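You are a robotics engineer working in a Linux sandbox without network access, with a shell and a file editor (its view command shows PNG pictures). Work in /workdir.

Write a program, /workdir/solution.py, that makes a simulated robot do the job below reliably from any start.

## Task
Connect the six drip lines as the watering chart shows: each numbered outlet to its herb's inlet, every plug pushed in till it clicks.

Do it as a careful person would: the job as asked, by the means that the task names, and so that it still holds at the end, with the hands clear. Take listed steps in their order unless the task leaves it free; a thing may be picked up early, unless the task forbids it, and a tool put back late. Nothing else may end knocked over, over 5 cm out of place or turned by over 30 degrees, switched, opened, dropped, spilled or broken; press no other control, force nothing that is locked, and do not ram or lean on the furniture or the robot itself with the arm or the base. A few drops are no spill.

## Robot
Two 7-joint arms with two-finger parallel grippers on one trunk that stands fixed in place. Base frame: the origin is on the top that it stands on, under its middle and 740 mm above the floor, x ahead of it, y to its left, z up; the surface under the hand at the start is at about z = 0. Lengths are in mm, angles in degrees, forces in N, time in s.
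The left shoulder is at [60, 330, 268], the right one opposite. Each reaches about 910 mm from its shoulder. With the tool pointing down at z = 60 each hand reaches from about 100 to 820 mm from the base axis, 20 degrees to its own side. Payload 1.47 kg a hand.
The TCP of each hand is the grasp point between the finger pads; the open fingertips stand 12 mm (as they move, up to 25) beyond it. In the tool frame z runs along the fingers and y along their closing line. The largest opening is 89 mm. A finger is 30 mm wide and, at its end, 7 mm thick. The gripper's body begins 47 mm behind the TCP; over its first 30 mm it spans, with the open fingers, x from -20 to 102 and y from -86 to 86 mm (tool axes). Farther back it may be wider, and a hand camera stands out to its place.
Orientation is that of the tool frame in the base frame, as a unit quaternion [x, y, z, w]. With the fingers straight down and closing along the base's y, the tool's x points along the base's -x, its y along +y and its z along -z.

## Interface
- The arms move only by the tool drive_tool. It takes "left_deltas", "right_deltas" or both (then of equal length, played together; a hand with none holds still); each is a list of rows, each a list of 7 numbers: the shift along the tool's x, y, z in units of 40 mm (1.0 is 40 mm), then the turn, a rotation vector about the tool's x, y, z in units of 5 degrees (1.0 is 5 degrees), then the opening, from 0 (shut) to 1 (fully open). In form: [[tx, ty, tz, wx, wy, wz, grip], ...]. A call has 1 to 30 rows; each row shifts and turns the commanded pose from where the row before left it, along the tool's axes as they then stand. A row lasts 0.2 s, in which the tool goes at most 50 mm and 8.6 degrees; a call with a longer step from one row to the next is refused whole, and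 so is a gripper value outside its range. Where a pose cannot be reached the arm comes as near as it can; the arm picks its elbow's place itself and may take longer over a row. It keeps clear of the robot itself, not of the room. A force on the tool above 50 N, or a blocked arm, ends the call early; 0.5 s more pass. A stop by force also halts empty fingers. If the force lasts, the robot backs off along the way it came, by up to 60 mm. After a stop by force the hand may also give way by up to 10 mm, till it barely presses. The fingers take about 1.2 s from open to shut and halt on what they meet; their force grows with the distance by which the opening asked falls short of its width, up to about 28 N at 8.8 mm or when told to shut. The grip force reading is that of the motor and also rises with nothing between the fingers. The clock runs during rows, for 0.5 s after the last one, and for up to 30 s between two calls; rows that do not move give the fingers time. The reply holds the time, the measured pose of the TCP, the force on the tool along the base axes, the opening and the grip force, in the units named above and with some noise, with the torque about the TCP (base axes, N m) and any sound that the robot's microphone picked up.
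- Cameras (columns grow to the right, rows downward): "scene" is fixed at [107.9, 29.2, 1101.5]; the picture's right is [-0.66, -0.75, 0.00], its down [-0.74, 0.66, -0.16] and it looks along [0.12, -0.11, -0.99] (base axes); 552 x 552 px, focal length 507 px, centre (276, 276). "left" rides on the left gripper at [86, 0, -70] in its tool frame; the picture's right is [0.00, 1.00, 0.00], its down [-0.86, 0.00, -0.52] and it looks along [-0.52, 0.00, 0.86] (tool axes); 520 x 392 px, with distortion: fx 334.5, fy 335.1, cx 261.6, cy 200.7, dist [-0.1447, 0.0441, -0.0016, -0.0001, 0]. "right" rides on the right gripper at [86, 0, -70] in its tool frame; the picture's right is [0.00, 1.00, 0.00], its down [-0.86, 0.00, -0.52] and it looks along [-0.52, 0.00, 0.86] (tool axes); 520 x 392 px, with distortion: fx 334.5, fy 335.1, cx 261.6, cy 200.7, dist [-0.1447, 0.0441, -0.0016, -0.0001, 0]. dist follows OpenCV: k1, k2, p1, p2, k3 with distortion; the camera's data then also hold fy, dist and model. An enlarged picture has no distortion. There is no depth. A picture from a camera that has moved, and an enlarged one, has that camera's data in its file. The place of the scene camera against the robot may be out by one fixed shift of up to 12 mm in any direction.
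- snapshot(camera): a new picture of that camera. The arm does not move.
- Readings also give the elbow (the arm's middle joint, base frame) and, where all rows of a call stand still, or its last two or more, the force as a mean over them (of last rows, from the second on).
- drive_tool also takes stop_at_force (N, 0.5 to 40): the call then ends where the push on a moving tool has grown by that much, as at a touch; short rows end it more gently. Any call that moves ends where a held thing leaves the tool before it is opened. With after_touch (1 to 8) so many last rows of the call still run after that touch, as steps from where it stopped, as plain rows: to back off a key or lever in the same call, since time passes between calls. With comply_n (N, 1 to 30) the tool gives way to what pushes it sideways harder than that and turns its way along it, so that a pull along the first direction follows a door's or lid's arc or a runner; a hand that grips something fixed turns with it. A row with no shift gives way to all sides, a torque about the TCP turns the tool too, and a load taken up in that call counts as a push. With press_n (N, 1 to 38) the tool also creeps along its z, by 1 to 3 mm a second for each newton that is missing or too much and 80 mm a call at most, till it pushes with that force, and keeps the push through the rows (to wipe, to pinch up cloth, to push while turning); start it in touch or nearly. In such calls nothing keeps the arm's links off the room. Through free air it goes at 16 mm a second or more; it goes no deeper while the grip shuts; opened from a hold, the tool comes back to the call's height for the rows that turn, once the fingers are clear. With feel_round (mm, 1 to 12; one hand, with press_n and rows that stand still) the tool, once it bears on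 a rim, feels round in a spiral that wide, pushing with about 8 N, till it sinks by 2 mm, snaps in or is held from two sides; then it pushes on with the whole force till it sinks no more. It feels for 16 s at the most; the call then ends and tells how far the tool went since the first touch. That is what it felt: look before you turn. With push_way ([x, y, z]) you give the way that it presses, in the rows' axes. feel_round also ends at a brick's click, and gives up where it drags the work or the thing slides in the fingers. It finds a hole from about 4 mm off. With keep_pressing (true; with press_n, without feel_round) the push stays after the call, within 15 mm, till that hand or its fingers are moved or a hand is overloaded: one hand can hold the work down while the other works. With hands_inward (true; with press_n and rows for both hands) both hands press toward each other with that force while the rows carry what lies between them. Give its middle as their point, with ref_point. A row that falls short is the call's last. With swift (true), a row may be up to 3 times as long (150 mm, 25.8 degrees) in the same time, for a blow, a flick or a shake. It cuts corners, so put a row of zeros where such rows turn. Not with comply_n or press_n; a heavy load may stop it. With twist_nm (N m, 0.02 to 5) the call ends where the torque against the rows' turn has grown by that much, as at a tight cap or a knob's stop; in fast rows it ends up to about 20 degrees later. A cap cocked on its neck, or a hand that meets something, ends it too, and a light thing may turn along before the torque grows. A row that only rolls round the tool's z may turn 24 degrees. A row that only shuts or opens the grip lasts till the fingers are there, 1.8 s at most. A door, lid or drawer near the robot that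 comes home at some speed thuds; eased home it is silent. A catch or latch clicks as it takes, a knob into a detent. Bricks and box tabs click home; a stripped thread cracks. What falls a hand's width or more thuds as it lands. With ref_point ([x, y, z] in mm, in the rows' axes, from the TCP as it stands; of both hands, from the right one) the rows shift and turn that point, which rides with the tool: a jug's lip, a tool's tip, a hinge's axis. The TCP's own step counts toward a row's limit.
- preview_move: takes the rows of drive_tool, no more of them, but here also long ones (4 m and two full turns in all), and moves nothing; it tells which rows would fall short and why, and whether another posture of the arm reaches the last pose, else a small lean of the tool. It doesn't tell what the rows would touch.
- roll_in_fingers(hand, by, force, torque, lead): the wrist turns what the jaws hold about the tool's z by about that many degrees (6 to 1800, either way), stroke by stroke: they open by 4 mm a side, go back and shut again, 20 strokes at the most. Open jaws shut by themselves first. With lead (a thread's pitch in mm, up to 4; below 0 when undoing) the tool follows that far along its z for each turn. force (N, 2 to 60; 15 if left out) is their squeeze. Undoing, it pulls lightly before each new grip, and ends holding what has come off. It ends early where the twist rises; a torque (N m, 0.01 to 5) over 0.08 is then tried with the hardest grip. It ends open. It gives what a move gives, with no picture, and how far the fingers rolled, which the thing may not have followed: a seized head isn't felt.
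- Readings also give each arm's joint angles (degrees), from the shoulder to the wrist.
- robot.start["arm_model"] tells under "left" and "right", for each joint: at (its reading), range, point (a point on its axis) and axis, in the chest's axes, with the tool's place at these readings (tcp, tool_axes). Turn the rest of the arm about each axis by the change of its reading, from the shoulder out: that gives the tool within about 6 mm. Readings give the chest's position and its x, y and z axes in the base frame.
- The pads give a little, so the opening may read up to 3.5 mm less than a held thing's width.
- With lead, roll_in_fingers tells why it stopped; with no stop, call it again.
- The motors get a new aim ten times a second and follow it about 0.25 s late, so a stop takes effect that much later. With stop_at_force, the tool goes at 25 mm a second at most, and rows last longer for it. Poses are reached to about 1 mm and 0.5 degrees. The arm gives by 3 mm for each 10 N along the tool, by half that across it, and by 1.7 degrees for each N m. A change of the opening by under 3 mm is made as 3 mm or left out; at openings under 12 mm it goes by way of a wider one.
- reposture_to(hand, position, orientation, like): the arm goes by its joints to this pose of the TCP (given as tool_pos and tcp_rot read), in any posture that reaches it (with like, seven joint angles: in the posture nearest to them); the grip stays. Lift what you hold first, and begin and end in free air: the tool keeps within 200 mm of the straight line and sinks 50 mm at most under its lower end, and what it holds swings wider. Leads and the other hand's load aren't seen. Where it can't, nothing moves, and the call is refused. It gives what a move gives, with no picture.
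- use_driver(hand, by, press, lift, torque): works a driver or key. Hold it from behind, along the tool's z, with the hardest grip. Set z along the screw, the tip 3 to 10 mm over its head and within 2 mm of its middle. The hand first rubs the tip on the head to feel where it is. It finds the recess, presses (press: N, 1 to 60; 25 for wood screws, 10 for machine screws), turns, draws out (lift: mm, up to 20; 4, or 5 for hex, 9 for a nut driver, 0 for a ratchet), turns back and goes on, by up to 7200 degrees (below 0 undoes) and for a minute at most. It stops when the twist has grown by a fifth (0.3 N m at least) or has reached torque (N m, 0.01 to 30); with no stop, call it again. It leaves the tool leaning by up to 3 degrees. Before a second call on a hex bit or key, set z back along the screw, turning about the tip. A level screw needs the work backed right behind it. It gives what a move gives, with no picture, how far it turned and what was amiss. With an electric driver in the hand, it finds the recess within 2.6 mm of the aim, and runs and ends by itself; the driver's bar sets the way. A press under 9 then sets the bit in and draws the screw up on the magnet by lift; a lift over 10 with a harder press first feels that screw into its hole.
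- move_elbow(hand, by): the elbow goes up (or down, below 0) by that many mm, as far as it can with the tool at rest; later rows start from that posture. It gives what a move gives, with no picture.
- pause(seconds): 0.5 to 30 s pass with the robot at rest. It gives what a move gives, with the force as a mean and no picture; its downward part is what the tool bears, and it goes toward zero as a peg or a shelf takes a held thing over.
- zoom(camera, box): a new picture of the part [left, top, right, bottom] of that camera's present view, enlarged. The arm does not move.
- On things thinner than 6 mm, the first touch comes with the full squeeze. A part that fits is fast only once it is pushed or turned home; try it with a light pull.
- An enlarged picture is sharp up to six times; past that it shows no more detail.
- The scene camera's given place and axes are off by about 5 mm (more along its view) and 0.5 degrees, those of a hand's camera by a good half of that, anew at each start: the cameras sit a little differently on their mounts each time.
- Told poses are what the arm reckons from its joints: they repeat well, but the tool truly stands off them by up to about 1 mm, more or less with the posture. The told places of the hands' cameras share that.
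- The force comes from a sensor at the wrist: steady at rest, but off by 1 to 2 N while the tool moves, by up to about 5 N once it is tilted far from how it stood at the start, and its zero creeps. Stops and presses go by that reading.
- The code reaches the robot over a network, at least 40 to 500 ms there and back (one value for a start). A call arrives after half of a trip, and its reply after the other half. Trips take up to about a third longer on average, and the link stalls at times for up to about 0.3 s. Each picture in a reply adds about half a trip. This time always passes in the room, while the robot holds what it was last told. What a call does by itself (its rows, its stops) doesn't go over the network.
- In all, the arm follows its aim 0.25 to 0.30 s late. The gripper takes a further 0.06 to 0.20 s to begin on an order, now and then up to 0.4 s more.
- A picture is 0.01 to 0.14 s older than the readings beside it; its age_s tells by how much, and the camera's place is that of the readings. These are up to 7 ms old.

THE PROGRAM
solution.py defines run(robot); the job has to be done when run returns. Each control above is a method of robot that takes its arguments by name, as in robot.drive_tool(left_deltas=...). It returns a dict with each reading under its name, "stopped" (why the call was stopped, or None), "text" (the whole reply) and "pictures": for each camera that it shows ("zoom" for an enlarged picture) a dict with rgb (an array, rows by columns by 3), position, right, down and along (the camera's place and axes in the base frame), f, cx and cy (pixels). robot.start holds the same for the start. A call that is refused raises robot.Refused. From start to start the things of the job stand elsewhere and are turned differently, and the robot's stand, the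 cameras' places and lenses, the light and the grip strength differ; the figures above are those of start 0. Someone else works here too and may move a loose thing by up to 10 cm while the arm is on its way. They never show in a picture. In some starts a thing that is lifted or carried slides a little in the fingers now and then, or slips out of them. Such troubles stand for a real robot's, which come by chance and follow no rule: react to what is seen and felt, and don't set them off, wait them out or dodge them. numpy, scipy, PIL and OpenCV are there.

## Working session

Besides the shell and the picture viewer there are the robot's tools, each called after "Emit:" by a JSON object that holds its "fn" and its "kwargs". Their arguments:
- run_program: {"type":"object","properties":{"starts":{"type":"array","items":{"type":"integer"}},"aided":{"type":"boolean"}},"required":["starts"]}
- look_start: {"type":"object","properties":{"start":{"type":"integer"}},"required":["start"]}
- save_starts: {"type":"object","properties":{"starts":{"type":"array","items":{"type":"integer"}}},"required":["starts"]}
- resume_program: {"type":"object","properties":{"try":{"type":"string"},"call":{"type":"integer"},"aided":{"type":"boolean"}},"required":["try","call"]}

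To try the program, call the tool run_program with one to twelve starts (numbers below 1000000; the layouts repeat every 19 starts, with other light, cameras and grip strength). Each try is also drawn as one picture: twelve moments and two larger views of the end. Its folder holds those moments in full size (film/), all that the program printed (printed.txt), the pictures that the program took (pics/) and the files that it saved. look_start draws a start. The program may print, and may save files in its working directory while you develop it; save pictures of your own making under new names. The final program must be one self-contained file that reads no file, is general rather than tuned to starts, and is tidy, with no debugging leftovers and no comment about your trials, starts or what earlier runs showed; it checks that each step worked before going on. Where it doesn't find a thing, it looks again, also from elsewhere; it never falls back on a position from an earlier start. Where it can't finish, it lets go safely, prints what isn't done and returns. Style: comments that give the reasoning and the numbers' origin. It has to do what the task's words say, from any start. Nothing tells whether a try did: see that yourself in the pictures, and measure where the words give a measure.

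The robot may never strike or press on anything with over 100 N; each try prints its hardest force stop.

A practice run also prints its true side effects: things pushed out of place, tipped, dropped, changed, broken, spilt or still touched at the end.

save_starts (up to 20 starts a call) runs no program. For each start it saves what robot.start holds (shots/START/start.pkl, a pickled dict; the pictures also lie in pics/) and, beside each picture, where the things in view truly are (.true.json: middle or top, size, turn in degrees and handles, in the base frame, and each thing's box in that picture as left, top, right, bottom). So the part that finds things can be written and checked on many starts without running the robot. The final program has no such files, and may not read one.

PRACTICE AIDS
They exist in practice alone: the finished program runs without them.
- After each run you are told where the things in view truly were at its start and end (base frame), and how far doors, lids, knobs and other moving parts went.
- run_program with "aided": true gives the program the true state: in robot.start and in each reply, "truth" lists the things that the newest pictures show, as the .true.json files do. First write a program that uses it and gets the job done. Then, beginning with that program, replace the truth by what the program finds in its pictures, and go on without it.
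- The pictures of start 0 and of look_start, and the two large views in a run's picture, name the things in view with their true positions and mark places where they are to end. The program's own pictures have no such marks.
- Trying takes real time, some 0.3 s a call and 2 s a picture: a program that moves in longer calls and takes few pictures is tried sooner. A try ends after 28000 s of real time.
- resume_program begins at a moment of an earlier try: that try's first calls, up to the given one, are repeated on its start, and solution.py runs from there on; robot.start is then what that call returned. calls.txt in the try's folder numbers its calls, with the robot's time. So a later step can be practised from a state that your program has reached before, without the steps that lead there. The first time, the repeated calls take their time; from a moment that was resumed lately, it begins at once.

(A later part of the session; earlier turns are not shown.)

```bash
cd /workdir && wc -l src/*.py && cat src/a_head.py src/b_geom.py src/c_motion.py
```

```text
   64 src/a_head.py
  100 src/b_geom.py
  208 src/c_motion.py
   58 src/d_fit.py
  193 src/e_rig.py
  200 src/f_plug.py
  184 src/g_work.py
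  333 src/h_job.py
 1340 total
import contextlib
import itertools
from dataclasses import dataclass, replace

import cv2
import numpy as np
from scipy import ndimage
from scipy.optimize import linear_sum_assignment
from scipy.spatial.transform import Rotation

UP = np.array([0.0, 0.0, 1.0])

# The gripper (data sheet, and its outline as the hand camera sees it; tool axes).
FULL_OPENING = 88.8
FINGER_REACH = 25.0        # from the TCP to the tips when nearly shut
HAND_CORNERS = np.array([  # what stands out when nearly shut: tips, knuckles, camera, a box in front
    [x, y * side, z] for side in (1, -1) for x, y, z in
    ((-15, 17, 25), (15, 17, 25), (-20, 62, -50), (20, 62, -50), (110, 25, -60), (-55, 15, -77))])
FINGER_EDGES = np.array([  # of one open finger: pad's far side, pad's end, tip, back
    [[-14.4, 44.4, 7.0], [-14.4, 44.4, -16.0]],
    [[-10.0, 44.4, 10.7], [11.0, 44.4, 10.7]],
    [[13.2, 47.5, 12.6], [13.2, 51.5, 12.6]],
    [[13.2, 53.4, 9.0], [13.2, 53.4, -2.0]]])

# The arms (from their joint model). The keys tell whether the wrist is folded under.
WRIST = 247.0              # from the TCP back to the wrist
REACH = {False: (208, 715), True: (120, 555)}      # of the wrist from the arm's foot, hand low
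PARKED = {False: [-38, -40, 0, 139, 0, 81, -128], True: [32, -20, -54, 116, 164, -77, 74]}
HALF_FOLDED = [-35, -45, 0, 135, 80, 0, -45]       # wrist straight, hand level and 600 mm up
LANE, LANE_HEIGHT = 240.0, 200.0                   # hands travel so far before the feet and so high

# A plug, measured in close pictures: a hexagonal body, a nose before it, a boot behind.
BODY_HALF = 13.0
BODY_RADIUS = 8.08         # to a corner; 14 mm across the flats
NOSE = 12.0
BOOT = 10.0
LINE_RADIUS = 3.0
HUES = {"red": 357, "orange": 18, "yellow": 49, "green": 132, "blue": 222}
COLOURS = (*HUES, "white")

# A socket: a dark hole with a thin white rim, inside a brass ring (radii).
RIM, RING_INNER, RING_OUTER = 3.6, 5.7, 8.2

# How a plug is held. The hand leans back, or the box on its front would meet the plants
# before the plug is home. The body then stands 6 mm proud of the fingers, whose heels touch the mat.
TILT = 10.0
GRIP_BACK, GRIP_UP = 12.0, 20.2                    # from the body's middle to the TCP
GRIP_OPENING = 21.0                                # 2.4 mm of play on each side
MAT = 2.0                                          # the mat's thickness
LYING = MAT + 7.0                                  # height of a lying plug's axis
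CARRY = 62.0                                       # and of a carried one: above the seated plugs
LINE_OPENING = 13.0
CROWDED = 0.06                                     # share of the ground under a finger that may be taken

# Plugging in.
STAND_OFF = 14.0           # from here the camera sees the whole ring above the nose
HARDEST_PUSH = 40.0        # N; plugs take up to about 35, and the arm stops at 50
GIVE = np.array([0.5, 0.2, 0.2])                   # mm per N that the arm yields, along the base's axes


class Setback(Exception):
    """A step did not work. The job looks again and tries another way."""


# ---------------------------------------------------------------- geometry

def unit(v):
    v = np.asarray(v, float)
    return v / np.maximum(np.linalg.norm(v, axis=-1, keepdims=True), 1e-9)


def heading(yaw):
    """The level direction at an angle from the base's x."""
    return np.array([np.cos(np.radians(yaw)), np.sin(np.radians(yaw)), 0.0])


def yaw_of(v):
    return float(np.degrees(np.arctan2(v[1], v[0])))


def wrap(angle):
    return (angle + 180.0) % 360.0 - 180.0


def at_height(p, z):
    return np.array([p[0], p[1], z], float)


def about_z(angle):
    return Rotation.from_euler("z", angle, degrees=True).as_matrix()


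def attitude(yaw, tilt=0.0, roll=0.0):
    """Tool axes with the fingers down and the camera looking along yaw.

    Tilt swings the fingertips forward, roll swings them to the left.
    """
    turn = Rotation.from_euler("ZXY", [yaw, roll, -tilt], degrees=True)
    return turn.as_matrix() @ np.diag([-1.0, 1.0, -1.0])


def turn_between(a, b):
    """Rotation vector in degrees, in the axes a, that turns a into b."""
    return Rotation.from_matrix(a.T @ b).as_rotvec(degrees=True)


def between(start, end, step, turn):
    """Poses along the straight way from start (left out) to end."""
    (p, a), (q, b) = start, end
    w = turn_between(a, b)
    n = int(np.ceil(max(np.linalg.norm(q - p) / step, np.linalg.norm(w) / turn, 1)))
    return [(p + (q - p) * t, a @ Rotation.from_rotvec(w * t, degrees=True).as_matrix())
            for t in np.arange(1, n + 1) / n]


def sample(image, uv):
    """Bilinear values of an image at pixel places of any shape (..., 2)."""
    rows = np.ascontiguousarray(uv, np.float32).reshape(len(uv), -1, 2)
    values = [cv2.remap(image, rows[i:i + 30000], None, cv2.INTER_LINEAR, borderMode=cv2.BORDER_REPLICATE)
              for i in range(0, len(rows), 30000)]      # OpenCV takes under 2^15 rows at once
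    return np.concatenate(values).reshape(uv.shape[:-1] + image.shape[2:])


class View:
    """A picture together with the camera that took it."""

    def __init__(self, picture, shift=0.0):
        self.rgb = np.asarray(picture["rgb"], np.float32)
        self.eye = np.asarray(picture["position"], float) + shift
        self.axes = np.array([picture[k] for k in ("right", "down", "along")], float).T
        self.focal = np.array([picture["f"], picture.get("fy", picture["f"])], float)
        self.centre = np.array([picture["cx"], picture["cy"]], float)
        self.dist = np.asarray(picture.get("dist", np.zeros(5)), float)
        self.size = np.array(self.rgb.shape[1::-1])

    def project(self, points):
        c = (np.asarray(points, float) - self.eye) @ self.axes
        # The lens polynomial folds back far outside the picture, hence the clip.
        n = np.clip(c[..., :2] / np.maximum(c[..., 2:], 1.0), -1.5, 1.5)
        if self.dist.any():
            k1, k2, p1, p2, k3 = self.dist
            x, y = n[..., 0], n[..., 1]
            r = x * x + y * y
            n = np.stack([x * k + 2 * p1 * x * y + p2 * (r + 2 * x * x),
                          y * k + 2 * p2 * x * y + p1 * (r + 2 * y * y)], -1)
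        return n * self.focal + self.centre

    def sees(self, points, margin=1.0):
        uv = self.project(points)
        return ((uv >= margin) & (uv <= self.size - 1 - margin)).all(-1)

    def aside(self, point):
        """How many pixels to the side of the picture's middle a point lies."""
        return abs(self.project(point)[0] - self.centre[0])

    def onto(self, point, z):
        """Where the line of sight through a point meets the height z."""
        return self.eye + (point - self.eye) * (z - self.eye[2]) / (point[2] - self.eye[2])

    def colours(self, points):
        return sample(self.rgb, self.project(points))


# ------------------------------------------------------------------ motion

class Link:
    """The robot, its newest readings and what it has heard, shared by both hands."""

    def __init__(self, robot):
        self.robot = robot
        self.state = dict(robot.start)
        self.sounds = ""

    def call(self, control, **arguments):
        try:
            reply = getattr(self.robot, control)(**arguments)
        except self.robot.Refused as refusal:
            raise Setback(f"{control} was refused: {refusal}") from None
        if "left_tool_pos" in reply:
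            self.state = reply
        self.sounds += str(reply.get("heard") or "")
        if reply.get('heard'): print('heard', reply['heard'])  #DBG
        return reply


class Hand:
    """One arm with its gripper and camera, driven in base coordinates.

    With the wrist in its usual posture the elbow cannot bend enough for plugs
    near the arm's foot. With the wrist folded under it can, but the reach is
    shorter. So the posture is chosen anew for each plug.
    """

    def __init__(self, link, name):
        self.link, self.name = link, name
        self.side = 1 if name == "left" else -1
        start = link.robot.start
        self.model = start["arm_model"][name]
        self.chest = np.array(start["chest position"]), np.array(start["chest axes"]).T
        self.foot = at_height(self.chest[0] + self.chest[1] @ self.model["point"][0], 0)
        self.parking = self.foot + [220, 170 * self.side, 300], attitude(90 * self.side)
        self.asked = self.opening
        self.mount_error = np.zeros(3)
        # The camera's model in the tool's frame, to aim pictures before they are taken.
        self.camera = self.snapshot()
        position, axes = self.pose
        self.camera.eye = (self.camera.eye - position) @ axes
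        self.camera.axes = axes.T @ self.camera.axes

    def reading(self, name):
        return np.array(self.link.state[f"{self.name}_{name}"], float)

    @property
    def position(self):
        return self.reading("tool_pos")

    @property
    def axes(self):
        return Rotation.from_quat(self.reading("tcp_rot")).as_matrix()

    @property
    def pose(self):
        return self.position, self.axes

    @property
    def joints(self):
        return self.reading("joint angles")

    @property
    def opening(self):
        return float(self.reading("opening"))

    @property
    def force(self):
        return self.reading("ft_force")

    @property
    def folded(self):
        return bool(abs(self.joints[4]) > 90 and self.joints[5] < 0)

    def rows(self, way):
        grip = float(np.clip(self.asked / FULL_OPENING, 0, 1))
        return [np.round([*((q - p) @ a / 40), *(turn_between(a, b) / 5), grip], 6).tolist()
                for (p, a), (q, b) in zip(way, way[1:])]

    def drive(self, *poses, step=35.0, turn=8.0, rest=0, **options):
        """Go straight through poses in rows of at most step and turn. True unless stopped."""
        way = [self.pose]
        for pose in poses:
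            way += between(way[-1], pose, step, turn)
        rows = self.rows(way + way[-1:] * rest)
        for i in range(0, len(rows), 30):
            if self.link.call("drive_tool", **{f"{self.name}_deltas": rows[i:i + 30]}, **options)["stopped"]:
                return False
        return True

    def reaches(self, *poses):
        way = [self.pose]
        for pose in poses:
            way += self.sweep(way[-1], pose)
        reply = self.link.call("preview_move", **{f"{self.name}_deltas": self.rows(way)})
        if "fall short" in reply["text"]: print(reply["text"], self.joints)  #DBG
        return "fall short" not in reply["text"]

    def shift(self, by, **options):
        return self.drive((self.position + by, self.axes), **options)

    def is_at(self, pose):
        return (np.linalg.norm(pose[0] - self.position) < 4
                and np.linalg.norm(turn_between(self.axes, pose[1])) < 2)

    def move(self, *poses, **options):
        """Like drive, but the last pose has to be reached; the arm gets a second go at it."""
        if self.drive(*poses, **options) and not self.is_at(poses[-1]):
            self.drive(poses[-1], **options)
        if not self.is_at(poses[-1]):
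            raise Setback(self.link.state["stopped"] or f"the {self.name} arm fell short")

    def set_opening(self, opening):
        self.asked = opening
        return self.drive(rest=1)

    def bearing(self, pose, folded, last_joint=None):
        """The tool's yaw, counted within half a turn of where it is with the last joint at that angle.

        Turning from one such bearing to another never runs that joint into its
        stop. With the joint at 0 the camera looks toward the arm's foot, or
        about away from it if the wrist is folded. In the usual posture the range
        is set off to one side, where the outer inlets need it; the arm gains
        those degrees by swinging its elbow.
        """
        if last_joint is None:
            last_joint = 0 if folded else -48
        outward = yaw_of(pose[0] - WRIST * pose[1][:, 2] - self.foot)
        middle = outward + self.side * (last_joint + (-20 if folded else 180))
        return middle + wrap(yaw_of(pose[1][:, 1]) - 90 - middle)

    def sweep(self, start, goal, last_joint=None):
        """Poses that lead from start to goal, turning the way round that the wrist allows."""
        angle = self.bearing(goal, self.folded) - self.bearing(start, self.folded, last_joint)
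        parts = int(abs(angle) // 150) + 1
        return [(start[0] + (goal[0] - start[0]) * t, about_z(angle * t) @ start[1])
                for t in np.arange(1, parts) / parts] + [goal]

    def effort(self, path, folded):
        """A cost for working along the path in one posture; infinite if it is out of reach."""
        wrists = np.array([position - WRIST * axes[:, 2] for position, axes in path])
        spans = np.linalg.norm((wrists - self.foot)[:, :2], axis=1)
        near, far = REACH[folded]
        if spans.min() < near or spans.max() > far:
            return np.inf
        turning = np.abs(np.diff([self.bearing(pose, folded) for pose in path])).sum()
        return turning / 90 + spans.max() / 150 + (folded != self.folded)

    def travel(self, goal):
        """Bring the empty hand to a pose by way of the free lane between the arms' feet and the rig."""
        if self.is_at(goal):
            return
        here, axes = self.pose
        height = max(LANE_HEIGHT, min(here[2], goal[0][2]))
        enter, leave = (np.array([self.foot[0] + LANE, here[1] + t * (goal[0][1] - here[1]), height])
                        for t in (0.15, 0.85))
        self.move((at_height(here, max(here[2], 100)), axes), (enter, axes),
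                  *self.sweep((enter, axes), (leave, goal[1]), self.joints[6]), goal, step=45.0)

    def pose_at(self, joints):
        position, axes = np.array(self.model["tcp"]), np.array(self.model["tool_axes"]).T
        for i in reversed(range(7)):
            turn = Rotation.from_rotvec(unit(self.model["axis"][i]) * (joints[i] - self.model["at"][i]), True)
            position = turn.apply(position - self.model["point"][i]) + self.model["point"][i]
            axes = turn.as_matrix() @ axes
        return self.chest[0] + self.chest[1] @ position, self.chest[1] @ axes

    def fold(self, folded):
        """Change the wrist's posture, high up and off to the side, where the swinging hand meets nothing."""
        if folded == self.folded:
            return
        self.travel(self.parking)
        for pose, joints in ((self.pose_at(HALF_FOLDED), HALF_FOLDED), (self.parking, PARKED[folded])):
            # The robot's search for a way is a matter of chance, so a refusal is not final.
            for _ in range(5):
                with contextlib.suppress(Setback):
                    self.link.call("reposture_to", hand=self.name, position=pose[0].tolist(), like=joints,
                                   orientation=Rotation.from_matrix(pose[1]).as_quat().tolist())
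                    break
            if not self.is_at(pose):
                raise Setback(f"the {self.name} wrist did not turn over")
        print('folded', self.name, self.joints)  #DBG

    def pose_for_eye(self, eye, axes):
        """The tool pose that puts the camera at eye."""
        return np.asarray(eye, float) - axes @ self.camera.eye, axes

    def snapshot(self):
        picture = self.link.call("snapshot", camera=self.name)["pictures"][self.name]
        return View(picture, self.axes @ self.mount_error)

    def zoom(self, points, around=0.0):
        """An enlarged picture of the points and of so many mm around them."""
        local = (np.reshape(points, (-1, 3)) - self.position) @ self.axes - self.mount_error
        size = self.camera.size
        uv = np.clip(self.camera.project(local), 0, size)
        rim = around * self.camera.focal / np.linalg.norm(local - self.camera.eye, axis=1).min()
        low, high = np.maximum(uv.min(0) - rim, 0), np.minimum(uv.max(0) + rim, size)
        span = size * np.clip(((high - low) / size).max(), 1 / 6, 1)
        corner = np.clip((low + high - span) / 2, 0, size - span)
        box = [int(round(v)) for v in (*corner, *(corner + span))]
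        picture = self.link.call("zoom", camera=self.name, box=box)["pictures"]["zoom"]
        return View(picture, self.axes @ self.mount_error)
```

```bash
cd /workdir && cat src/d_fit.py src/e_rig.py
```

```text
# ------------------------------------------------- fitting shapes to pictures

def blur(image, sigma):
    return cv2.GaussianBlur(np.asarray(image, np.float32), (0, 0), sigma)


def search(score, start, spread, rounds=8, count=400):
    """Maximise a vectorised score by the cross-entropy method: (best, its score)."""
    rng = np.random.default_rng(0)
    best = np.array(start, float)
    tries = best + rng.standard_normal((3 * count, len(best))) * spread
    for _ in range(rounds):
        tries[0] = best
        scores = score(tries)
        elite = tries[np.argsort(-scores)[:count // 8]]
        best = elite[0]
        # Spread about the best try, not the mean, so the search does not close in too early.
        mix = rng.standard_normal((count, len(elite))) / np.sqrt(len(elite))
        tries = elite[:len(elite) // 4].mean(0) + 0.9 * mix @ (elite - best)
    return best, float(scores.max())


def across(view, image, a, b, inside, gap, count=7):
    """Mean step of an image across the segments a-b, inner side minus outer, and their lengths in px."""
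    t = ((np.arange(count) + 0.5) / count)[:, None]
    ua, ub = view.project(a), view.project(b)
    if view.dist.any():
        uv = view.project(a[..., None, :] + (b - a)[..., None, :] * t)
    else:
        uv = ua[..., None, :] + (ub - ua)[..., None, :] * t
    normal = unit(ub - ua)[..., ::-1] * [1, -1]
    normal *= np.sign((normal * (view.project(inside) - ua)).sum(-1, keepdims=True))
    offset = gap * normal[..., None, :]
    step = sample(image, uv + offset) - sample(image, uv - offset)
    return step.mean(2), np.linalg.norm(ub - ua, axis=-1)


def mount_error(camera, views):
    """How far the camera sits from its given place, in tool axes, judged by the open fingers.

    In the mean of several pictures the dark fingers stay and the background fades.
    """
    grey = np.mean([view.rgb.mean(2) for view in views], 0)
    edges = np.concatenate([FINGER_EDGES, FINGER_EDGES * [1, -1, 1]])
    inside = np.array([[4, 46 * np.sign(edge[0, 1]), -4] for edge in edges])
    shift = np.zeros(3)
    for sigma, spread in ((2.5, 3.5), (0.8, 0.5)):
        image = blur(grey, sigma)

        def score(shifts):
            s = shifts[:, None]
            step, _ = across(camera, image, edges[:, 0] - s, edges[:, 1] - s, inside - s, sigma)
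            return np.sqrt(np.maximum(-step, 0)).mean(1)

        shift, _ = search(score, shift, spread)
    return shift


# ------------------------------------------------------ sockets and the chart

@dataclass(eq=False)
class Socket:
    centre: np.ndarray
    axis: np.ndarray = None        # the way a plug goes in
    name: str = ""
    is_outlet: bool = False
    partner: "Socket" = None       # the socket that the chart joins it to
    colour: str = None             # of the plug that is in it

    @property
    def seat(self):
        """The middle of a plug's body when it is home."""
        return self.centre - BODY_HALF * self.axis


def ring_response(rgb):
    """How much each place of a 1 mm grid looks like a brass ring around a dark hole."""
    light = rgb.mean(2)
    brass = blur((rgb[..., 1] - rgb[..., 2]) / (blur(light, 6) + 20), 0.7)

    def around(image, radius):
        angles = np.radians(np.arange(0, 360, 30))
        return np.array([np.roll(image, (round(radius * np.sin(a)), round(radius * np.cos(a))), (0, 1))
                         for a in angles])

    # Two thirds of the way round, the ring has to be yellower than both its sides.
    ring = around(brass, (RING_INNER + RING_OUTER) / 2) - np.maximum(around(brass, RING_OUTER + 3), brass)
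    return blur(np.sort(ring, 0)[3:8].mean(0), 0.7)


def find_rings(views):
    """The twelve places where at least two views agree on a ring, or fewer if some are missing."""
    depths = np.arange(150, 251, 3) + min(view.eye[0] for view in views)
    heights = np.arange(10, 90)
    ys = np.arange(-700, 700)
    volume = np.zeros((len(depths), len(heights), len(ys)), np.float32)
    for layer, x in zip(volume, depths):
        votes = np.zeros((len(views),) + layer.shape, np.float32)
        for vote, view in zip(votes, views):
            near = view.sees(np.stack(np.broadcast_arrays(x, ys, heights.mean()), -1))
            points = np.stack(np.broadcast_arrays(x, ys[near], heights[:, None]), -1)
            vote[:, near] = ring_response(view.colours(points)) * view.sees(points, 12)
        layer[:] = np.sort(votes, 0)[-2]
    best, rings, strengths = volume.max(0), [], []
    for _ in range(13):
        row, column = np.unravel_index(best.argmax(), best.shape)
        rings.append(np.array([depths[volume[:, row, column].argmax()], ys[column], heights[row]], float))
        strengths.append(best[row, column])
        best[:, max(column - 20, 0):column + 21] = 0
    print('ring strengths', np.round(strengths, 2).tolist())  #DBG
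    return [ring for ring, s in zip(rings[:12], strengths) if s > max(2 * strengths[12], 0.03)]


def fit_ring(views, centre, axis, spread):
    """The middle of a socket from the edges of its ring and rim, and how clearly they show."""
    side = np.cross(UP, axis)
    angles = np.radians(np.arange(0, 360, 12))[:, None]
    circle = np.cos(angles) * side + np.sin(angles) * UP
    for gap, spread in ((1.0, spread), (0.4, 0.5)):
        images = []
        for view in views:
            px_per_mm = view.focal[0] / np.linalg.norm(centre - view.eye)
            rgb = blur(view.rgb, max(0.7 * gap * px_per_mm, 0.5))
            images.append((rgb[..., 1] - rgb[..., 2], rgb.mean(2)))

        def score(centres):
            total = 0
            for view, (brass, light) in zip(views, images):
                def on(image, radius):
                    return sample(image, view.project(centres[:, None] + radius * circle))
                steps = [on(brass, RING_OUTER - gap) - on(brass, RING_OUTER + gap),
                         on(brass, RING_INNER + gap) - on(brass, RING_INNER - gap),
                         on(light, RIM) - (on(light, RIM - 1.2) + on(light, RIM + 1.2)) / 2]
                total = total + np.mean([np.arcsinh(step / 10).mean(1) for step in steps], 0)
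            return total / len(views)

        centre, clarity = search(score, centre, spread)
    return centre, clarity


def make_sockets(rings, views):
    """Sockets from left to right. Those of one box share a face, whose normal they get."""
    sockets = []
    for ring in sorted(rings, key=lambda ring: -ring[1]):
        nearest = sorted(views, key=lambda view: view.aside(ring))[:3]
        centre, _ = fit_ring([v for v in nearest if v.sees(ring, 12)], ring, heading(0), 1.5)
        sockets.append(Socket(centre))
    for socket in sockets:
        # Outlets stand 35 mm apart, inlets 98 mm.
        gaps = sorted(np.linalg.norm(socket.centre - other.centre) for other in sockets)
        socket.is_outlet = bool(gaps[1] < 60)
    for _, box in itertools.groupby(sockets, lambda socket: socket.is_outlet):
        box = list(box)
        x, y, _ = np.array([socket.centre for socket in box]).T
        slope = np.polyfit(y, x, 1)[0] if len(box) > 1 else 0.0
        for socket in box:
            socket.axis = unit([1.0, -slope, 0.0])
    return sockets


def blobs(mask, least):
    """Boxes (left, top, width, height, area) of the mask's parts, and the mask without smaller ones."""
    _, labels, stats, _ = cv2.connectedComponentsWithStats(mask.astype(np.uint8))
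    keep = 1 + np.flatnonzero(stats[1:, 4] >= least)
    return stats[keep], np.isin(labels, keep)


def otsu(values):
    return cv2.threshold(np.clip(values, 0, 255).astype(np.uint8), 0, 255, cv2.THRESH_OTSU)[0]


def glyph(ink, mask):
    """A word or digit cut out and brought to one size, so that a dot product compares two."""
    if not len(rows):
        raise Setback("some writing could not be made out")
    cut = ink[rows.min():rows.max() + 1, columns.min():columns.max() + 1]
    small = blur(cv2.resize(cut, (96, 24), interpolation=cv2.INTER_AREA), 1.3)
    return unit((small - small.mean()).ravel())


def without_rim(mask):
    """The mask without those parts that touch its border."""
    labels, _ = ndimage.label(mask)
    return mask & ~np.isin(labels, np.concatenate([labels[0], labels[-1], labels[:, 0], labels[:, -1]]))


def read_label(socket, views):
    """The white digit or word on the face above a socket, seen square on."""
    view = min(views, key=lambda view: view.aside(socket.centre))
    half = 17 if socket.is_outlet else 48          # half way to the next socket
    left, up = np.meshgrid(np.arange(half, -half, -0.4), np.arange(46, 9, -0.4))
    points = socket.centre + left[..., None] * np.cross(UP, socket.axis) + up[..., None] * UP
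    ink = view.colours(points).min(2)
    return glyph(ink, without_rim(blobs(ink > otsu(ink), 60)[1]))


def read_chart(view, foot):
    """The chart's rows as (digit, word). A row is a dark tile with a digit, an arrow and a word."""
    # Seen square on; the board leans back by about 20 degrees.
    lean = np.array([np.sin(np.radians(20)), 0, np.cos(np.radians(20))])
    left, up = np.meshgrid(np.arange(220, -220, -0.6), np.arange(380, -50, -0.6))
    points = foot + left[..., None] * heading(90) + up[..., None] * lean
    grey = view.colours(points).mean(2)
    paper = blur(cv2.morphologyEx(blur(grey, 1.5), cv2.MORPH_CLOSE, np.ones((91, 91))), 10)
    ink = 1 - grey / paper
    marks, dark = blobs(ink > 0.33, 60)
    x, y, w, h, area = marks.T
    # Tiles measure about 40 by 33 mm and stand in one column.
    tiles = marks[(w > 50) & (w < 90) & (h > 42) & (h < 80) & (area > 0.6 * w * h)]
    tiles = [t for t in tiles if (np.abs(tiles[:, 0] - t[0]) < 30).sum() >= 4]
    if len(tiles) != 6:
        raise Setback("the chart's six rows were not found")
    rows = []
    for left, top, width, height, _ in sorted(tiles, key=lambda tile: tile[1]):
        tile = np.s_[top + 2:top + height - 2, left + 2:left + width - 2]
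        digit = glyph(-ink[tile], without_rim(blobs(~dark[tile], 60)[1]))
        in_row = (x > left + width) & (np.abs(y + h / 2 - top - height / 2) < height / 4) & (h < height)
        row = marks[in_row & (h > height / 6)]
        row = row[np.argsort(row[:, 0])]
        if len(row) < 2:
            raise Setback("a row of the chart could not be read")
        # The word follows the arrow and ends at the first gap wider than those between letters.
        gaps = row[2:, 0] - row[1:-1, 0] - row[1:-1, 2]
        letters = row[1:2 + int(np.argmax(np.append(gaps > height / 3, True)))]
        mask = np.zeros_like(dark)
        for lx, ly, lw, lh, _ in letters:
            mask[ly:ly + lh, lx:lx + lw] = True
        rows.append((digit, glyph(ink, mask)))
    return rows


def pair_sockets(sockets, rows, views):
    """Join outlets to inlets by matching the chart's writing to the labels above the sockets."""
    chosen = []
    for column, is_outlet in enumerate((True, False)):
        group = [socket for socket in sockets if socket.is_outlet == is_outlet]
        if len(group) != len(rows):
            raise Setback("six outlets and six inlets were not found")
        likeness = np.array([row[column] for row in rows]) @ np.array([read_label(s, views) for s in group]).T
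        order = linear_sum_assignment(-likeness)[1]
        print('likeness', np.round(likeness[np.arange(6), order], 2).tolist(), 'next', np.round(np.sort(likeness, 1)[:, -2], 2).tolist(), order)  #DBG
        if (likeness.argmax(1) != order).any():
            raise Setback("the chart's writing does not match the labels clearly")
        for i, socket in enumerate(group):
            socket.name = f"{'outlet' if is_outlet else 'inlet'} {i + 1} from the left"
        chosen.append([group[i] for i in order])
    for outlet, inlet in zip(*chosen):
        outlet.partner, inlet.partner = inlet, outlet
```

```bash
cd /workdir && cat src/f_plug.py src/g_work.py
```

```text
# ------------------------------------------------------------ plugs and lines

@dataclass(eq=False)
class Plug:
    colour: str
    centre: np.ndarray
    axis: np.ndarray               # toward the nose
    roll: float = 0.0              # 0 with a flat side down
    clarity: float = 0.0           # how well the pictures bear this pose out

    @property
    def yaw(self):
        return yaw_of(self.axis)

    @property
    def pitch(self):
        return float(np.degrees(np.arcsin(self.axis[2])))

    @property
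    def tip(self):
        return self.centre + (BODY_HALF + NOSE) * self.axis

    def is_near(self, other, within):
        return self.colour == other.colour and np.linalg.norm(self.centre - other.centre) < within

    def carried(self, before, after):
        """This plug after the tool that holds it went from one pose to another."""
        turn = after[1] @ before[1].T
        return replace(self, centre=after[0] + turn @ (self.centre - before[0]), axis=turn @ self.axis)


def disc(radius):
    return cv2.getStructuringElement(cv2.MORPH_ELLIPSE, (2 * radius + 1, 2 * radius + 1))


def balanced(rgb):
    """The picture without its colour cast, taking the mat, table and fingers as grey."""
    pixels = rgb.reshape(-1, 3)
    top = pixels.max(1)
    grey = pixels[(pixels.min(1) > 0.7 * top) & (top > 30) & (top < 245)]
    return rgb / np.median(grey / grey.mean(1, keepdims=True), 0) if len(grey) else rgb


class Plan:
    """Pictures from one place, redrawn as seen from above in squares of 1 mm, with a mask for each colour."""

    def __init__(self, views, low, high, z):
        self.view, self.z = views[0], z
        self.corner = np.round(low[:2])
        x, y = np.meshgrid(np.arange(self.corner[0], high[0]), np.arange(self.corner[1], high[1]))
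        self.points = np.stack([x, y, np.full_like(x, z)], -1)
        seen = np.array([view.sees(self.points) for view in views])
        self.seen = seen.any(0)
        rgb = balanced(np.choose(seen.argmax(0)[..., None],
                                 [sample(blur(view.rgb, 0.6), view.project(self.points)) for view in views]))
        self.rgb = rgb  #DBG
        hue, purity, light = cv2.split(cv2.cvtColor(rgb, cv2.COLOR_RGB2HSV))
        nearest = np.argmin([np.abs(wrap(hue - h)) for h in HUES.values()], 0)
        chroma = purity * light
        vivid = (purity > 0.2) & (chroma > np.maximum(28, 0.4 * cv2.dilate(chroma, np.ones((5, 5)))))
        masks = {}
        for i, colour in enumerate(HUES):
            mask = vivid & (nearest == i)
            # A glint bleaches a plug's top face: light gaps in a colour belong to it.
            closed = cv2.morphologyEx(np.uint8(mask), cv2.MORPH_CLOSE, np.ones((9, 9))) > 0
            masks[colour] = mask | (closed & ~vivid & (light > blur(light, 3)))
        self.masks = {colour: np.float32(mask & self.seen) for colour, mask in masks.items()}
        # White is what is narrow and clearly lighter than the ground around it. This mask is
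        # graded, or a strip of light table would break up into pieces that look like plugs.
        pale = np.uint8(np.clip(rgb.min(2), 0, 255))
        ground = np.maximum(cv2.morphologyEx(blur(pale, 1.5), cv2.MORPH_OPEN, np.ones((25, 25))),
                            cv2.medianBlur(pale, 51))
        whiteness = np.interp((pale - ground) / np.maximum(255 - ground, 40), [0.18, 0.45], [0, 1])
        self.masks["white"] = np.float32(whiteness * (self.seen & (purity < 0.2) & ~np.any(list(masks.values()), 0)))
        self.taken = np.max(list(self.masks.values()), 0).round()

    def others(self, colour):
        return self.taken - self.masks[colour].round()

    def at(self, image, points):
        return sample(image, points[..., :2] - self.corner)

    def share(self, mask, centres, axes, along, aside):
        """How much of a grid of points, laid out about each centre and axis, lies in the mask."""
        a, b = (np.ravel(v)[:, None] for v in np.meshgrid(along, aside))
        axes = np.reshape(axes, (-1, 1, 3))
        return self.at(mask, np.reshape(centres, (-1, 1, 3)) + a * axes + b * np.cross(UP, axes)).mean(1)

    def plugs(self, colour):
        """Thick pieces of one colour that end on one side and go on thinly on the other."""
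        mask = self.masks[colour]
        thick = cv2.distanceTransform(np.uint8(mask.round()), cv2.DIST_L2, 3)
        spots = self.points[(thick > 5) & (thick < 13) & (thick > cv2.dilate(thick, np.ones((5, 5))) - 1)]
        if not len(spots):
            return []
        ways = np.array([heading(yaw) for yaw in range(0, 360, 8)])
        centres, axes = np.repeat(spots, len(ways), 0), np.tile(ways, (len(spots), 1))
        soft = blur(mask, 1.0)

        def share(along, aside):
            return self.share(soft, centres, axes, along, aside)

        fit = (share([-11, -6, 0, 6, 11], [-5.5, 0, 5.5]) + 0.5 * share([-17, -21, -25], [0]) - 0.5
               - 0.6 * share([17, 21, 25], [-3, 0, 3]) - 0.4 * share([-17, -21, -25], [-7.5, 7.5])
               - 0.4 * share([-9, 0, 9], [-12, 12]))
        found = []
        while fit.max() > 0.5:
            best = fit.argmax()
            found.append(Plug(colour, centres[best], axes[best], clarity=float(fit[best])))
            fit[np.linalg.norm(centres - centres[best], axis=1) < 24] = 0
        return found

    def crowding(self, plug):
        """How much of the ground under the worse of the two fingers is taken."""
        own, others, along = self.masks[plug.colour].round(), self.others(plug.colour), np.arange(-22, 9, 1.5)
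        centre, axis = self.view.onto(plug.centre, self.z), heading(plug.yaw)
        return float(max(self.share(others, centre, axis, along, side * np.arange(10.5, 16))[0]
                         + self.share(own, centre, axis, along, side * np.arange(14, 17))[0]
                         for side in (1, -1)))

    def holds_on_line(self, colour, start, nearest, farthest):
        """Where the fingers fit round a line, so far along it from start: (place, way to start), nearest first."""
        own = self.masks[colour].round()
        # Widened, so that the line can be followed under those that cross it.
        line = cv2.dilate(own, disc(5))
        reached = line * (np.linalg.norm(self.points[..., :2] - start[:2], axis=-1) < 6)
        distance = np.zeros_like(own)
        for _ in range(0, farthest + 20, 3):
            distance += 3 * (reached == 0)
            reached = line * cv2.dilate(reached, disc(3))
        spots = self.points[(blur(own, 1.5) > 0.85) & (distance >= nearest) & (distance <= farthest)]
        if not len(spots):
            return []
        ways = np.array([heading(yaw) for yaw in range(0, 180, 6)])
        centres, axes = np.repeat(spots, len(ways), 0), np.tile(ways, (len(spots), 1))
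        along = np.arange(-15, 16, 3)
        straight = self.share(blur(own, 1.5), centres, axes, along, [-1.5, 1.5])
        blocked = self.share(self.taken, centres, axes, along, [-12, -9.5, -7, 7, 9.5, 12])
        axes *= np.where(self.at(distance, centres + 9 * axes) > self.at(distance, centres - 9 * axes), -1, 1)[:, None]
        cost = self.at(distance, centres) / 200 - straight + 10 * blocked
        return [(centres[i], axes[i]) for i in np.argsort(cost) if straight[i] > 0.7 and blocked[i] < 0.03]


def prism(poses):
    """Corners (n, 2 ends, 6, 3) and face normals (n, 8, 3) of plug bodies at (x, y, z, yaw, pitch, roll)."""
    frames = Rotation.from_euler("ZYX", poses[:, 3:] * [1, -1, 1], degrees=True).as_matrix()
    angles = np.radians(np.arange(0, 360, 30))
    spokes = np.stack([0 * angles, np.cos(angles), np.sin(angles)], 1)
    ends = np.array([[-1.0, 0, 0], [1.0, 0, 0]])
    corners = BODY_HALF * ends[:, None] + BODY_RADIUS * spokes[::2]
    return (poses[:, None, None, :3] + np.einsum("nij,ekj->neki", frames, corners),
            np.einsum("nij,kj->nki", frames, np.vstack([spokes[1::2], ends])))


def edge_match(view, image, gap, tint, poses):
    """How well the edges of bodies at these poses lie on edges in the picture, with the tint inside."""
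    k = np.arange(6)
    # Each of the 18 edges as its two corners and the two faces that meet in it.
    first, second = np.r_[k, k, k + 6], np.r_[k + 6, (k + 1) % 6, (k + 1) % 6 + 6]
    face_a, face_b = np.r_[k, k, k], np.r_[(k - 1) % 6, 0 * k + 6, 0 * k + 7]
    corners, normals = prism(poses)
    corners = corners.reshape(-1, 12, 3)
    facing = (normals * unit(view.eye - corners[:, np.r_[k, 0, 6]])).sum(-1)
    # Faces fade out as they turn away, so that the score has no jumps.
    shown = np.clip(0.5 + 4 * facing, 0, 1)
    a, b = shown[:, face_a], shown[:, face_b]
    step, length = across(view, image, corners[:, first], corners[:, second], poses[:, None, :3], gap, 5)
    edge = np.maximum(a, b) * np.arcsinh(np.linalg.norm(step, axis=-1) / 10)
    outline = np.abs(a - b) * np.arcsinh(np.maximum(step @ tint, 0) / 10)
    return (length * (edge + outline)).sum(1) / (length * np.maximum(a, b)).sum(1)


def fit_plug(views, plug, spread):
    """The plug's pose in the pictures, sought within about spread (mm and degrees) of the given one."""
    tint = np.full(3, 1 / 3)
    if plug.colour in HUES:
        tint = unit(np.cos(np.radians(HUES[plug.colour] - np.array([0, 120, 240]))))
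    guess, spread = np.array([*plug.centre, plug.yaw, plug.pitch, plug.roll]), np.array(spread, float)
    scales = [view.focal[0] / np.linalg.norm(plug.centre - view.eye) for view in views]
    # The body looks the same every 60 degrees, so two rolls cover all where the roll is open.
    fits = [(guess + [0, 0, 0, 0, 0, roll], 0) for roll in (0, 30) if roll < 3 * spread[5]]
    # From blurred to sharp (mm).
    for gap, reach in ((1.4, 1.0), (0.6, 0.5), (0.22, 0.2)):
        images = [blur(view.rgb, max(0.8 * gap * scale, 0.6)) for view, scale in zip(views, scales)]

        def score(poses):
            match = [edge_match(view, image, max(gap * scale, 0.8), tint, poses)
                     for view, image, scale in zip(views, images, scales)]
            off = np.abs(poses - guess) / spread
            # A blurred picture says little about depth and pitch: there the guess counts for more.
            return np.mean(match, 0) - 0.02 * gap ** 2 * (off[:, :5] ** 2).sum(1) - np.maximum(off - 3, 0).sum(1)

        fits = [search(score, pose, spread * reach, rounds=6, count=240) for pose, _ in fits]
        if reach == 1.0:
            fits.append((guess, 0))    # in case that the blurred picture misled
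    pose, clarity = max(fits, key=lambda fit: fit[1])
    axis = np.cos(np.radians(pose[4])) * heading(pose[3]) + np.sin(np.radians(pose[4])) * UP
    return replace(plug, centre=pose[:3], axis=axis, roll=(pose[5] + 30) % 60 - 30, clarity=clarity)


# ----------------------------------------------------------- handling one plug

def grip_pose(centre, yaw, pitch=0.0, lean=0.0):
    """The tool pose that holds a plug with its body's middle there."""
    local = (GRIP_BACK * heading(0) - GRIP_UP * UP) @ attitude(0, TILT)
    axes = attitude(yaw, TILT + pitch, lean)
    return centre - axes @ local, axes


def is_clear(pose, face):
    """Whether the hand keeps off the sockets' face and, above the boxes, off the plants 23 mm farther back."""
    x, _, z = (pose[0] + HAND_CORNERS @ pose[1].T - face).T
    return bool((x < np.where(z > 70, 21, -1.5)).all())


def raised(pose, by):
    return pose[0] + by * UP, pose[1]


def look_pose(hand, point, yaw):
    """The camera nearly above a point and clear of the fingers, so that the ground on both sides shows."""
    return hand.pose_for_eye(point - 60 * heading(yaw) + 170 * UP, attitude(yaw, 3))


def examine(hand, plug):
    """Find a plug again from close by: (plug, plan of its surroundings). It may have been moved meanwhile."""
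    view = hand.zoom(plug.centre, 55)
    plan = Plan([view], plug.centre - 70, plug.centre + 70, LYING)
    found = [p for p in plan.plugs(plug.colour) if np.linalg.norm(p.centre - plug.centre) < 30]
    if not found:
        raise Setback(f"the {plug.colour} plug is not where it was seen")
    return fit_plug([view], max(found, key=lambda p: p.clarity), [2, 2, 3, 5, 5, 12]), plan


def reach_down(hand, grip, farther):
    """Lower the open fingers till they touch, a little past the grip at most. Tells how far above it they stopped."""
    hand.move(raised(grip, 18), step=10)
    hand.drive(raised(grip, -farther), step=3, stop_at_force=3)
    short = hand.position[2] - grip[0][2]
    # The tips move out as they shut, and must not jam on the ground.
    hand.shift(0.8 * UP)
    print('short %.1f' % short, hand.position - grip[0], hand.force)  #DBG
    return short


def pick(hand, plug, above, lean):
    """Take a lying plug by its body. None if a finger comes down on something beside it."""
    # A second, lower view gives the height: the plug may be lying on another line.
    hand.move(raised(grip_pose(plug.centre, plug.yaw, 0, lean), 32))
    plug = fit_plug([above, hand.zoom(plug.centre, 28)], plug, [2, 2, 3, 3, 5, 12])
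    print('pick', plug.centre, 'yaw %.1f pitch %.1f roll %.1f clarity %.2f lean %d' % (plug.yaw, plug.pitch, plug.roll, plug.clarity, lean), hand.joints)  #DBG
    if plug.clarity < 1.6:
        raise Setback(f"the {plug.colour} plug does not show clearly")
    # The pads have to reach below the body's widest edge, or it squirts out from under them.
    if reach_down(hand, grip_pose(plug.centre, plug.yaw, np.clip(plug.pitch, -20, 5), lean), 1.5) > 3:
        hand.shift(50 * UP)
        return None
    hand.set_opening(0)
    print('shut', hand.opening, hand.force, hand.link.state['stopped'])  #DBG
    return Hold(hand, plug)


class Hold:
    """A plug in a hand."""

    def __init__(self, hand, plug):
        self.hand, self.pose = hand, hand.pose
        position, axes = self.pose
        # Closing, the pads centre the plug and turn it along themselves.
        flatten = np.eye(3) - np.outer(axes[:, 1], axes[:, 1])
        self.seen = replace(plug, centre=position + flatten @ (plug.centre - position),
                            axis=unit(flatten @ plug.axis))
        self.check()

    @property
    def plug(self):
        return self.seen.carried(self.pose, self.hand.pose)

    def check(self):
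        # The body is 14 to 16.2 mm wide, as it is turned.
        if not 12.5 < self.hand.opening < 17.5:
            raise Setback(f"the {self.seen.colour} plug is not in the fingers")

    def pose_for(self, centre, yaw):
        """The tool pose that holds the plug level, with its middle there."""
        position, axes = self.pose
        along = self.seen.axis @ axes
        wanted = attitude(yaw, np.degrees(np.arctan2(along[2], -along[0])))
        return centre - wanted @ ((self.seen.centre - position) @ axes), wanted

    def facing(self, hole, axis, depth):
        """The tool pose with the plug's nose so deep in a hole (below 0: before it)."""
        return self.pose_for(hole + (depth - NOSE - BODY_HALF) * axis, yaw_of(axis))

    def carry(self, *poses, **options):
        self.hand.move(*poses, step=20, turn=6, **options)
        self.check()

    def measure(self, view):
        """See how the plug lies in the fingers by now."""
        before = self.plug
        # The opening tells the roll but for its sign; the pads give by 0.25 mm.
        roll = np.degrees(np.arccos(np.clip((self.hand.opening + 0.25) / (2 * BODY_RADIUS), 0.866, 1)))
        guess = replace(before, roll=30.0 if roll > 20 else 0.0)
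        self.seen, self.pose = fit_plug([view], guess, [3, 0.4, 2, 0.7, 6, 5]), self.hand.pose
        p = self.seen; print('in hand', p.centre - before.centre, 'tip', p.tip - before.tip, 'yaw %.1f pitch %.1f roll %.1f clarity %.2f opening %.1f' % (p.yaw - before.yaw, p.pitch - before.pitch, p.roll, p.clarity, self.hand.opening))  #DBG
        return np.linalg.norm(self.seen.tip - before.tip)

    def depth(self, hole, axis):
        return float((self.plug.tip - hole) @ axis)

    def ease(self, rest):
        """Give way till the hand feels about that force, so that nothing springs as the fingers open."""
        for _ in range(3):
            load = self.hand.force - rest
            if np.linalg.norm(load) < 5:
                break
            self.hand.shift(load * GIVE, step=5)

    def enter(self, hole, axis):
        """Put the nose into the hole as far as the catch, feeling for the hole if it lands on the rim."""
        hand = self.hand
        self.carry(self.facing(hole, axis, -4))
        hand.drive(self.facing(hole, axis, 4.5), step=2, stop_at_force=2.5)
        print('entered %.1f' % self.depth(hole, axis), self.plug.tip - hole, hand.force, bool(hand.link.state['stopped']))  #DBG
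        if self.depth(hole, axis) < 2.8:
            hand.drive(rest=2, press_n=10, feel_round=4, push_way=(axis @ hand.axes).tolist())
            print('felt %.1f' % self.depth(hole, axis), self.plug.tip - hole, hand.force, hand.link.state['stopped'])  #DBG
        return self.depth(hole, axis) >= 2.8

    def push_home(self, hole, axis, rest):
        """Push harder step by step till the plug clicks."""
        hand = self.hand
        axes = self.facing(hole, axis, 0)[1]
        for _ in range(16):
            load = hand.force - rest
            push = -load @ axis
            print('   push %.1f' % self.depth(hole, axis), load, turn_between(axes, hand.axes))  #DBG
            # The plug may slide back through the fingers, which brings the hand up to the boxes.
            if "snap" in hand.link.sounds or push > HARDEST_PUSH or not is_clear(hand.pose, hole + axis):
                break
            # Under load the arm bends sideways too; steer so that the push stays straight.
            if not hand.drive((hand.position + 2.5 * axis + (load + push * axis) * GIVE, axes), step=2):
                break
        return "snap" in hand.link.sounds

    def insert(self, socket):
        """Aim by a picture of both plug and socket, and push the plug in. True if it clicked."""
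        hand, axis = self.hand, socket.axis
        for _ in range(3):
            self.carry(self.facing(socket.centre, axis, -STAND_OFF))
            view = hand.zoom([self.plug.centre - BODY_HALF * axis, socket.centre], 13)
            if self.measure(view) < 2.5:
                break
        if self.seen.clarity < 1.2 or not is_clear(self.facing(socket.centre, axis, NOSE), socket.centre):
            raise Setback(f"the {self.seen.colour} plug sits badly in the fingers")
        hole, clarity = fit_ring([view], socket.centre, axis, 0.8)
        print('ring', hole - socket.centre, 'clarity %.2f' % clarity, hand.joints)  #DBG
        if np.linalg.norm(hole - socket.centre) > 4:
            hole = socket.centre
        rest = hand.force
        hand.link.sounds = ""
        clicked = self.enter(hole, axis) and self.push_home(hole, axis, rest)
        # A light push is left, since a pull of 5 N may undo the plug.
        self.ease(rest - 3 * axis)
        print('clicked', clicked, 'depth %.1f' % self.depth(hole, axis), self.plug.tip - hole, hand.force - rest)  #DBG
        if not clicked:
            hand.shift(-(STAND_OFF + self.depth(hole, axis)) * axis, step=4)
        return clicked


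def let_go(hand, opening=GRIP_OPENING):
    """Open just enough to pass the neighbours, and rise clear."""
    hand.set_opening(opening)
    hand.shift(-50 * hand.axes[:, 2], step=15)


def is_seated(socket, view):
    """Whether the picture shows the socket's plug with its body against the face."""
    plug = fit_plug([view], Plug(socket.colour, socket.seat, socket.axis), [2.5, 0.7, 0.7, 1, 1, 12])
    print('seated?', socket.name, socket.colour, plug.centre - socket.seat, 'clarity %.2f' % plug.clarity)  #DBG
    return plug.clarity > 1.5 and abs((plug.centre - socket.seat) @ socket.axis) < 3.5
```

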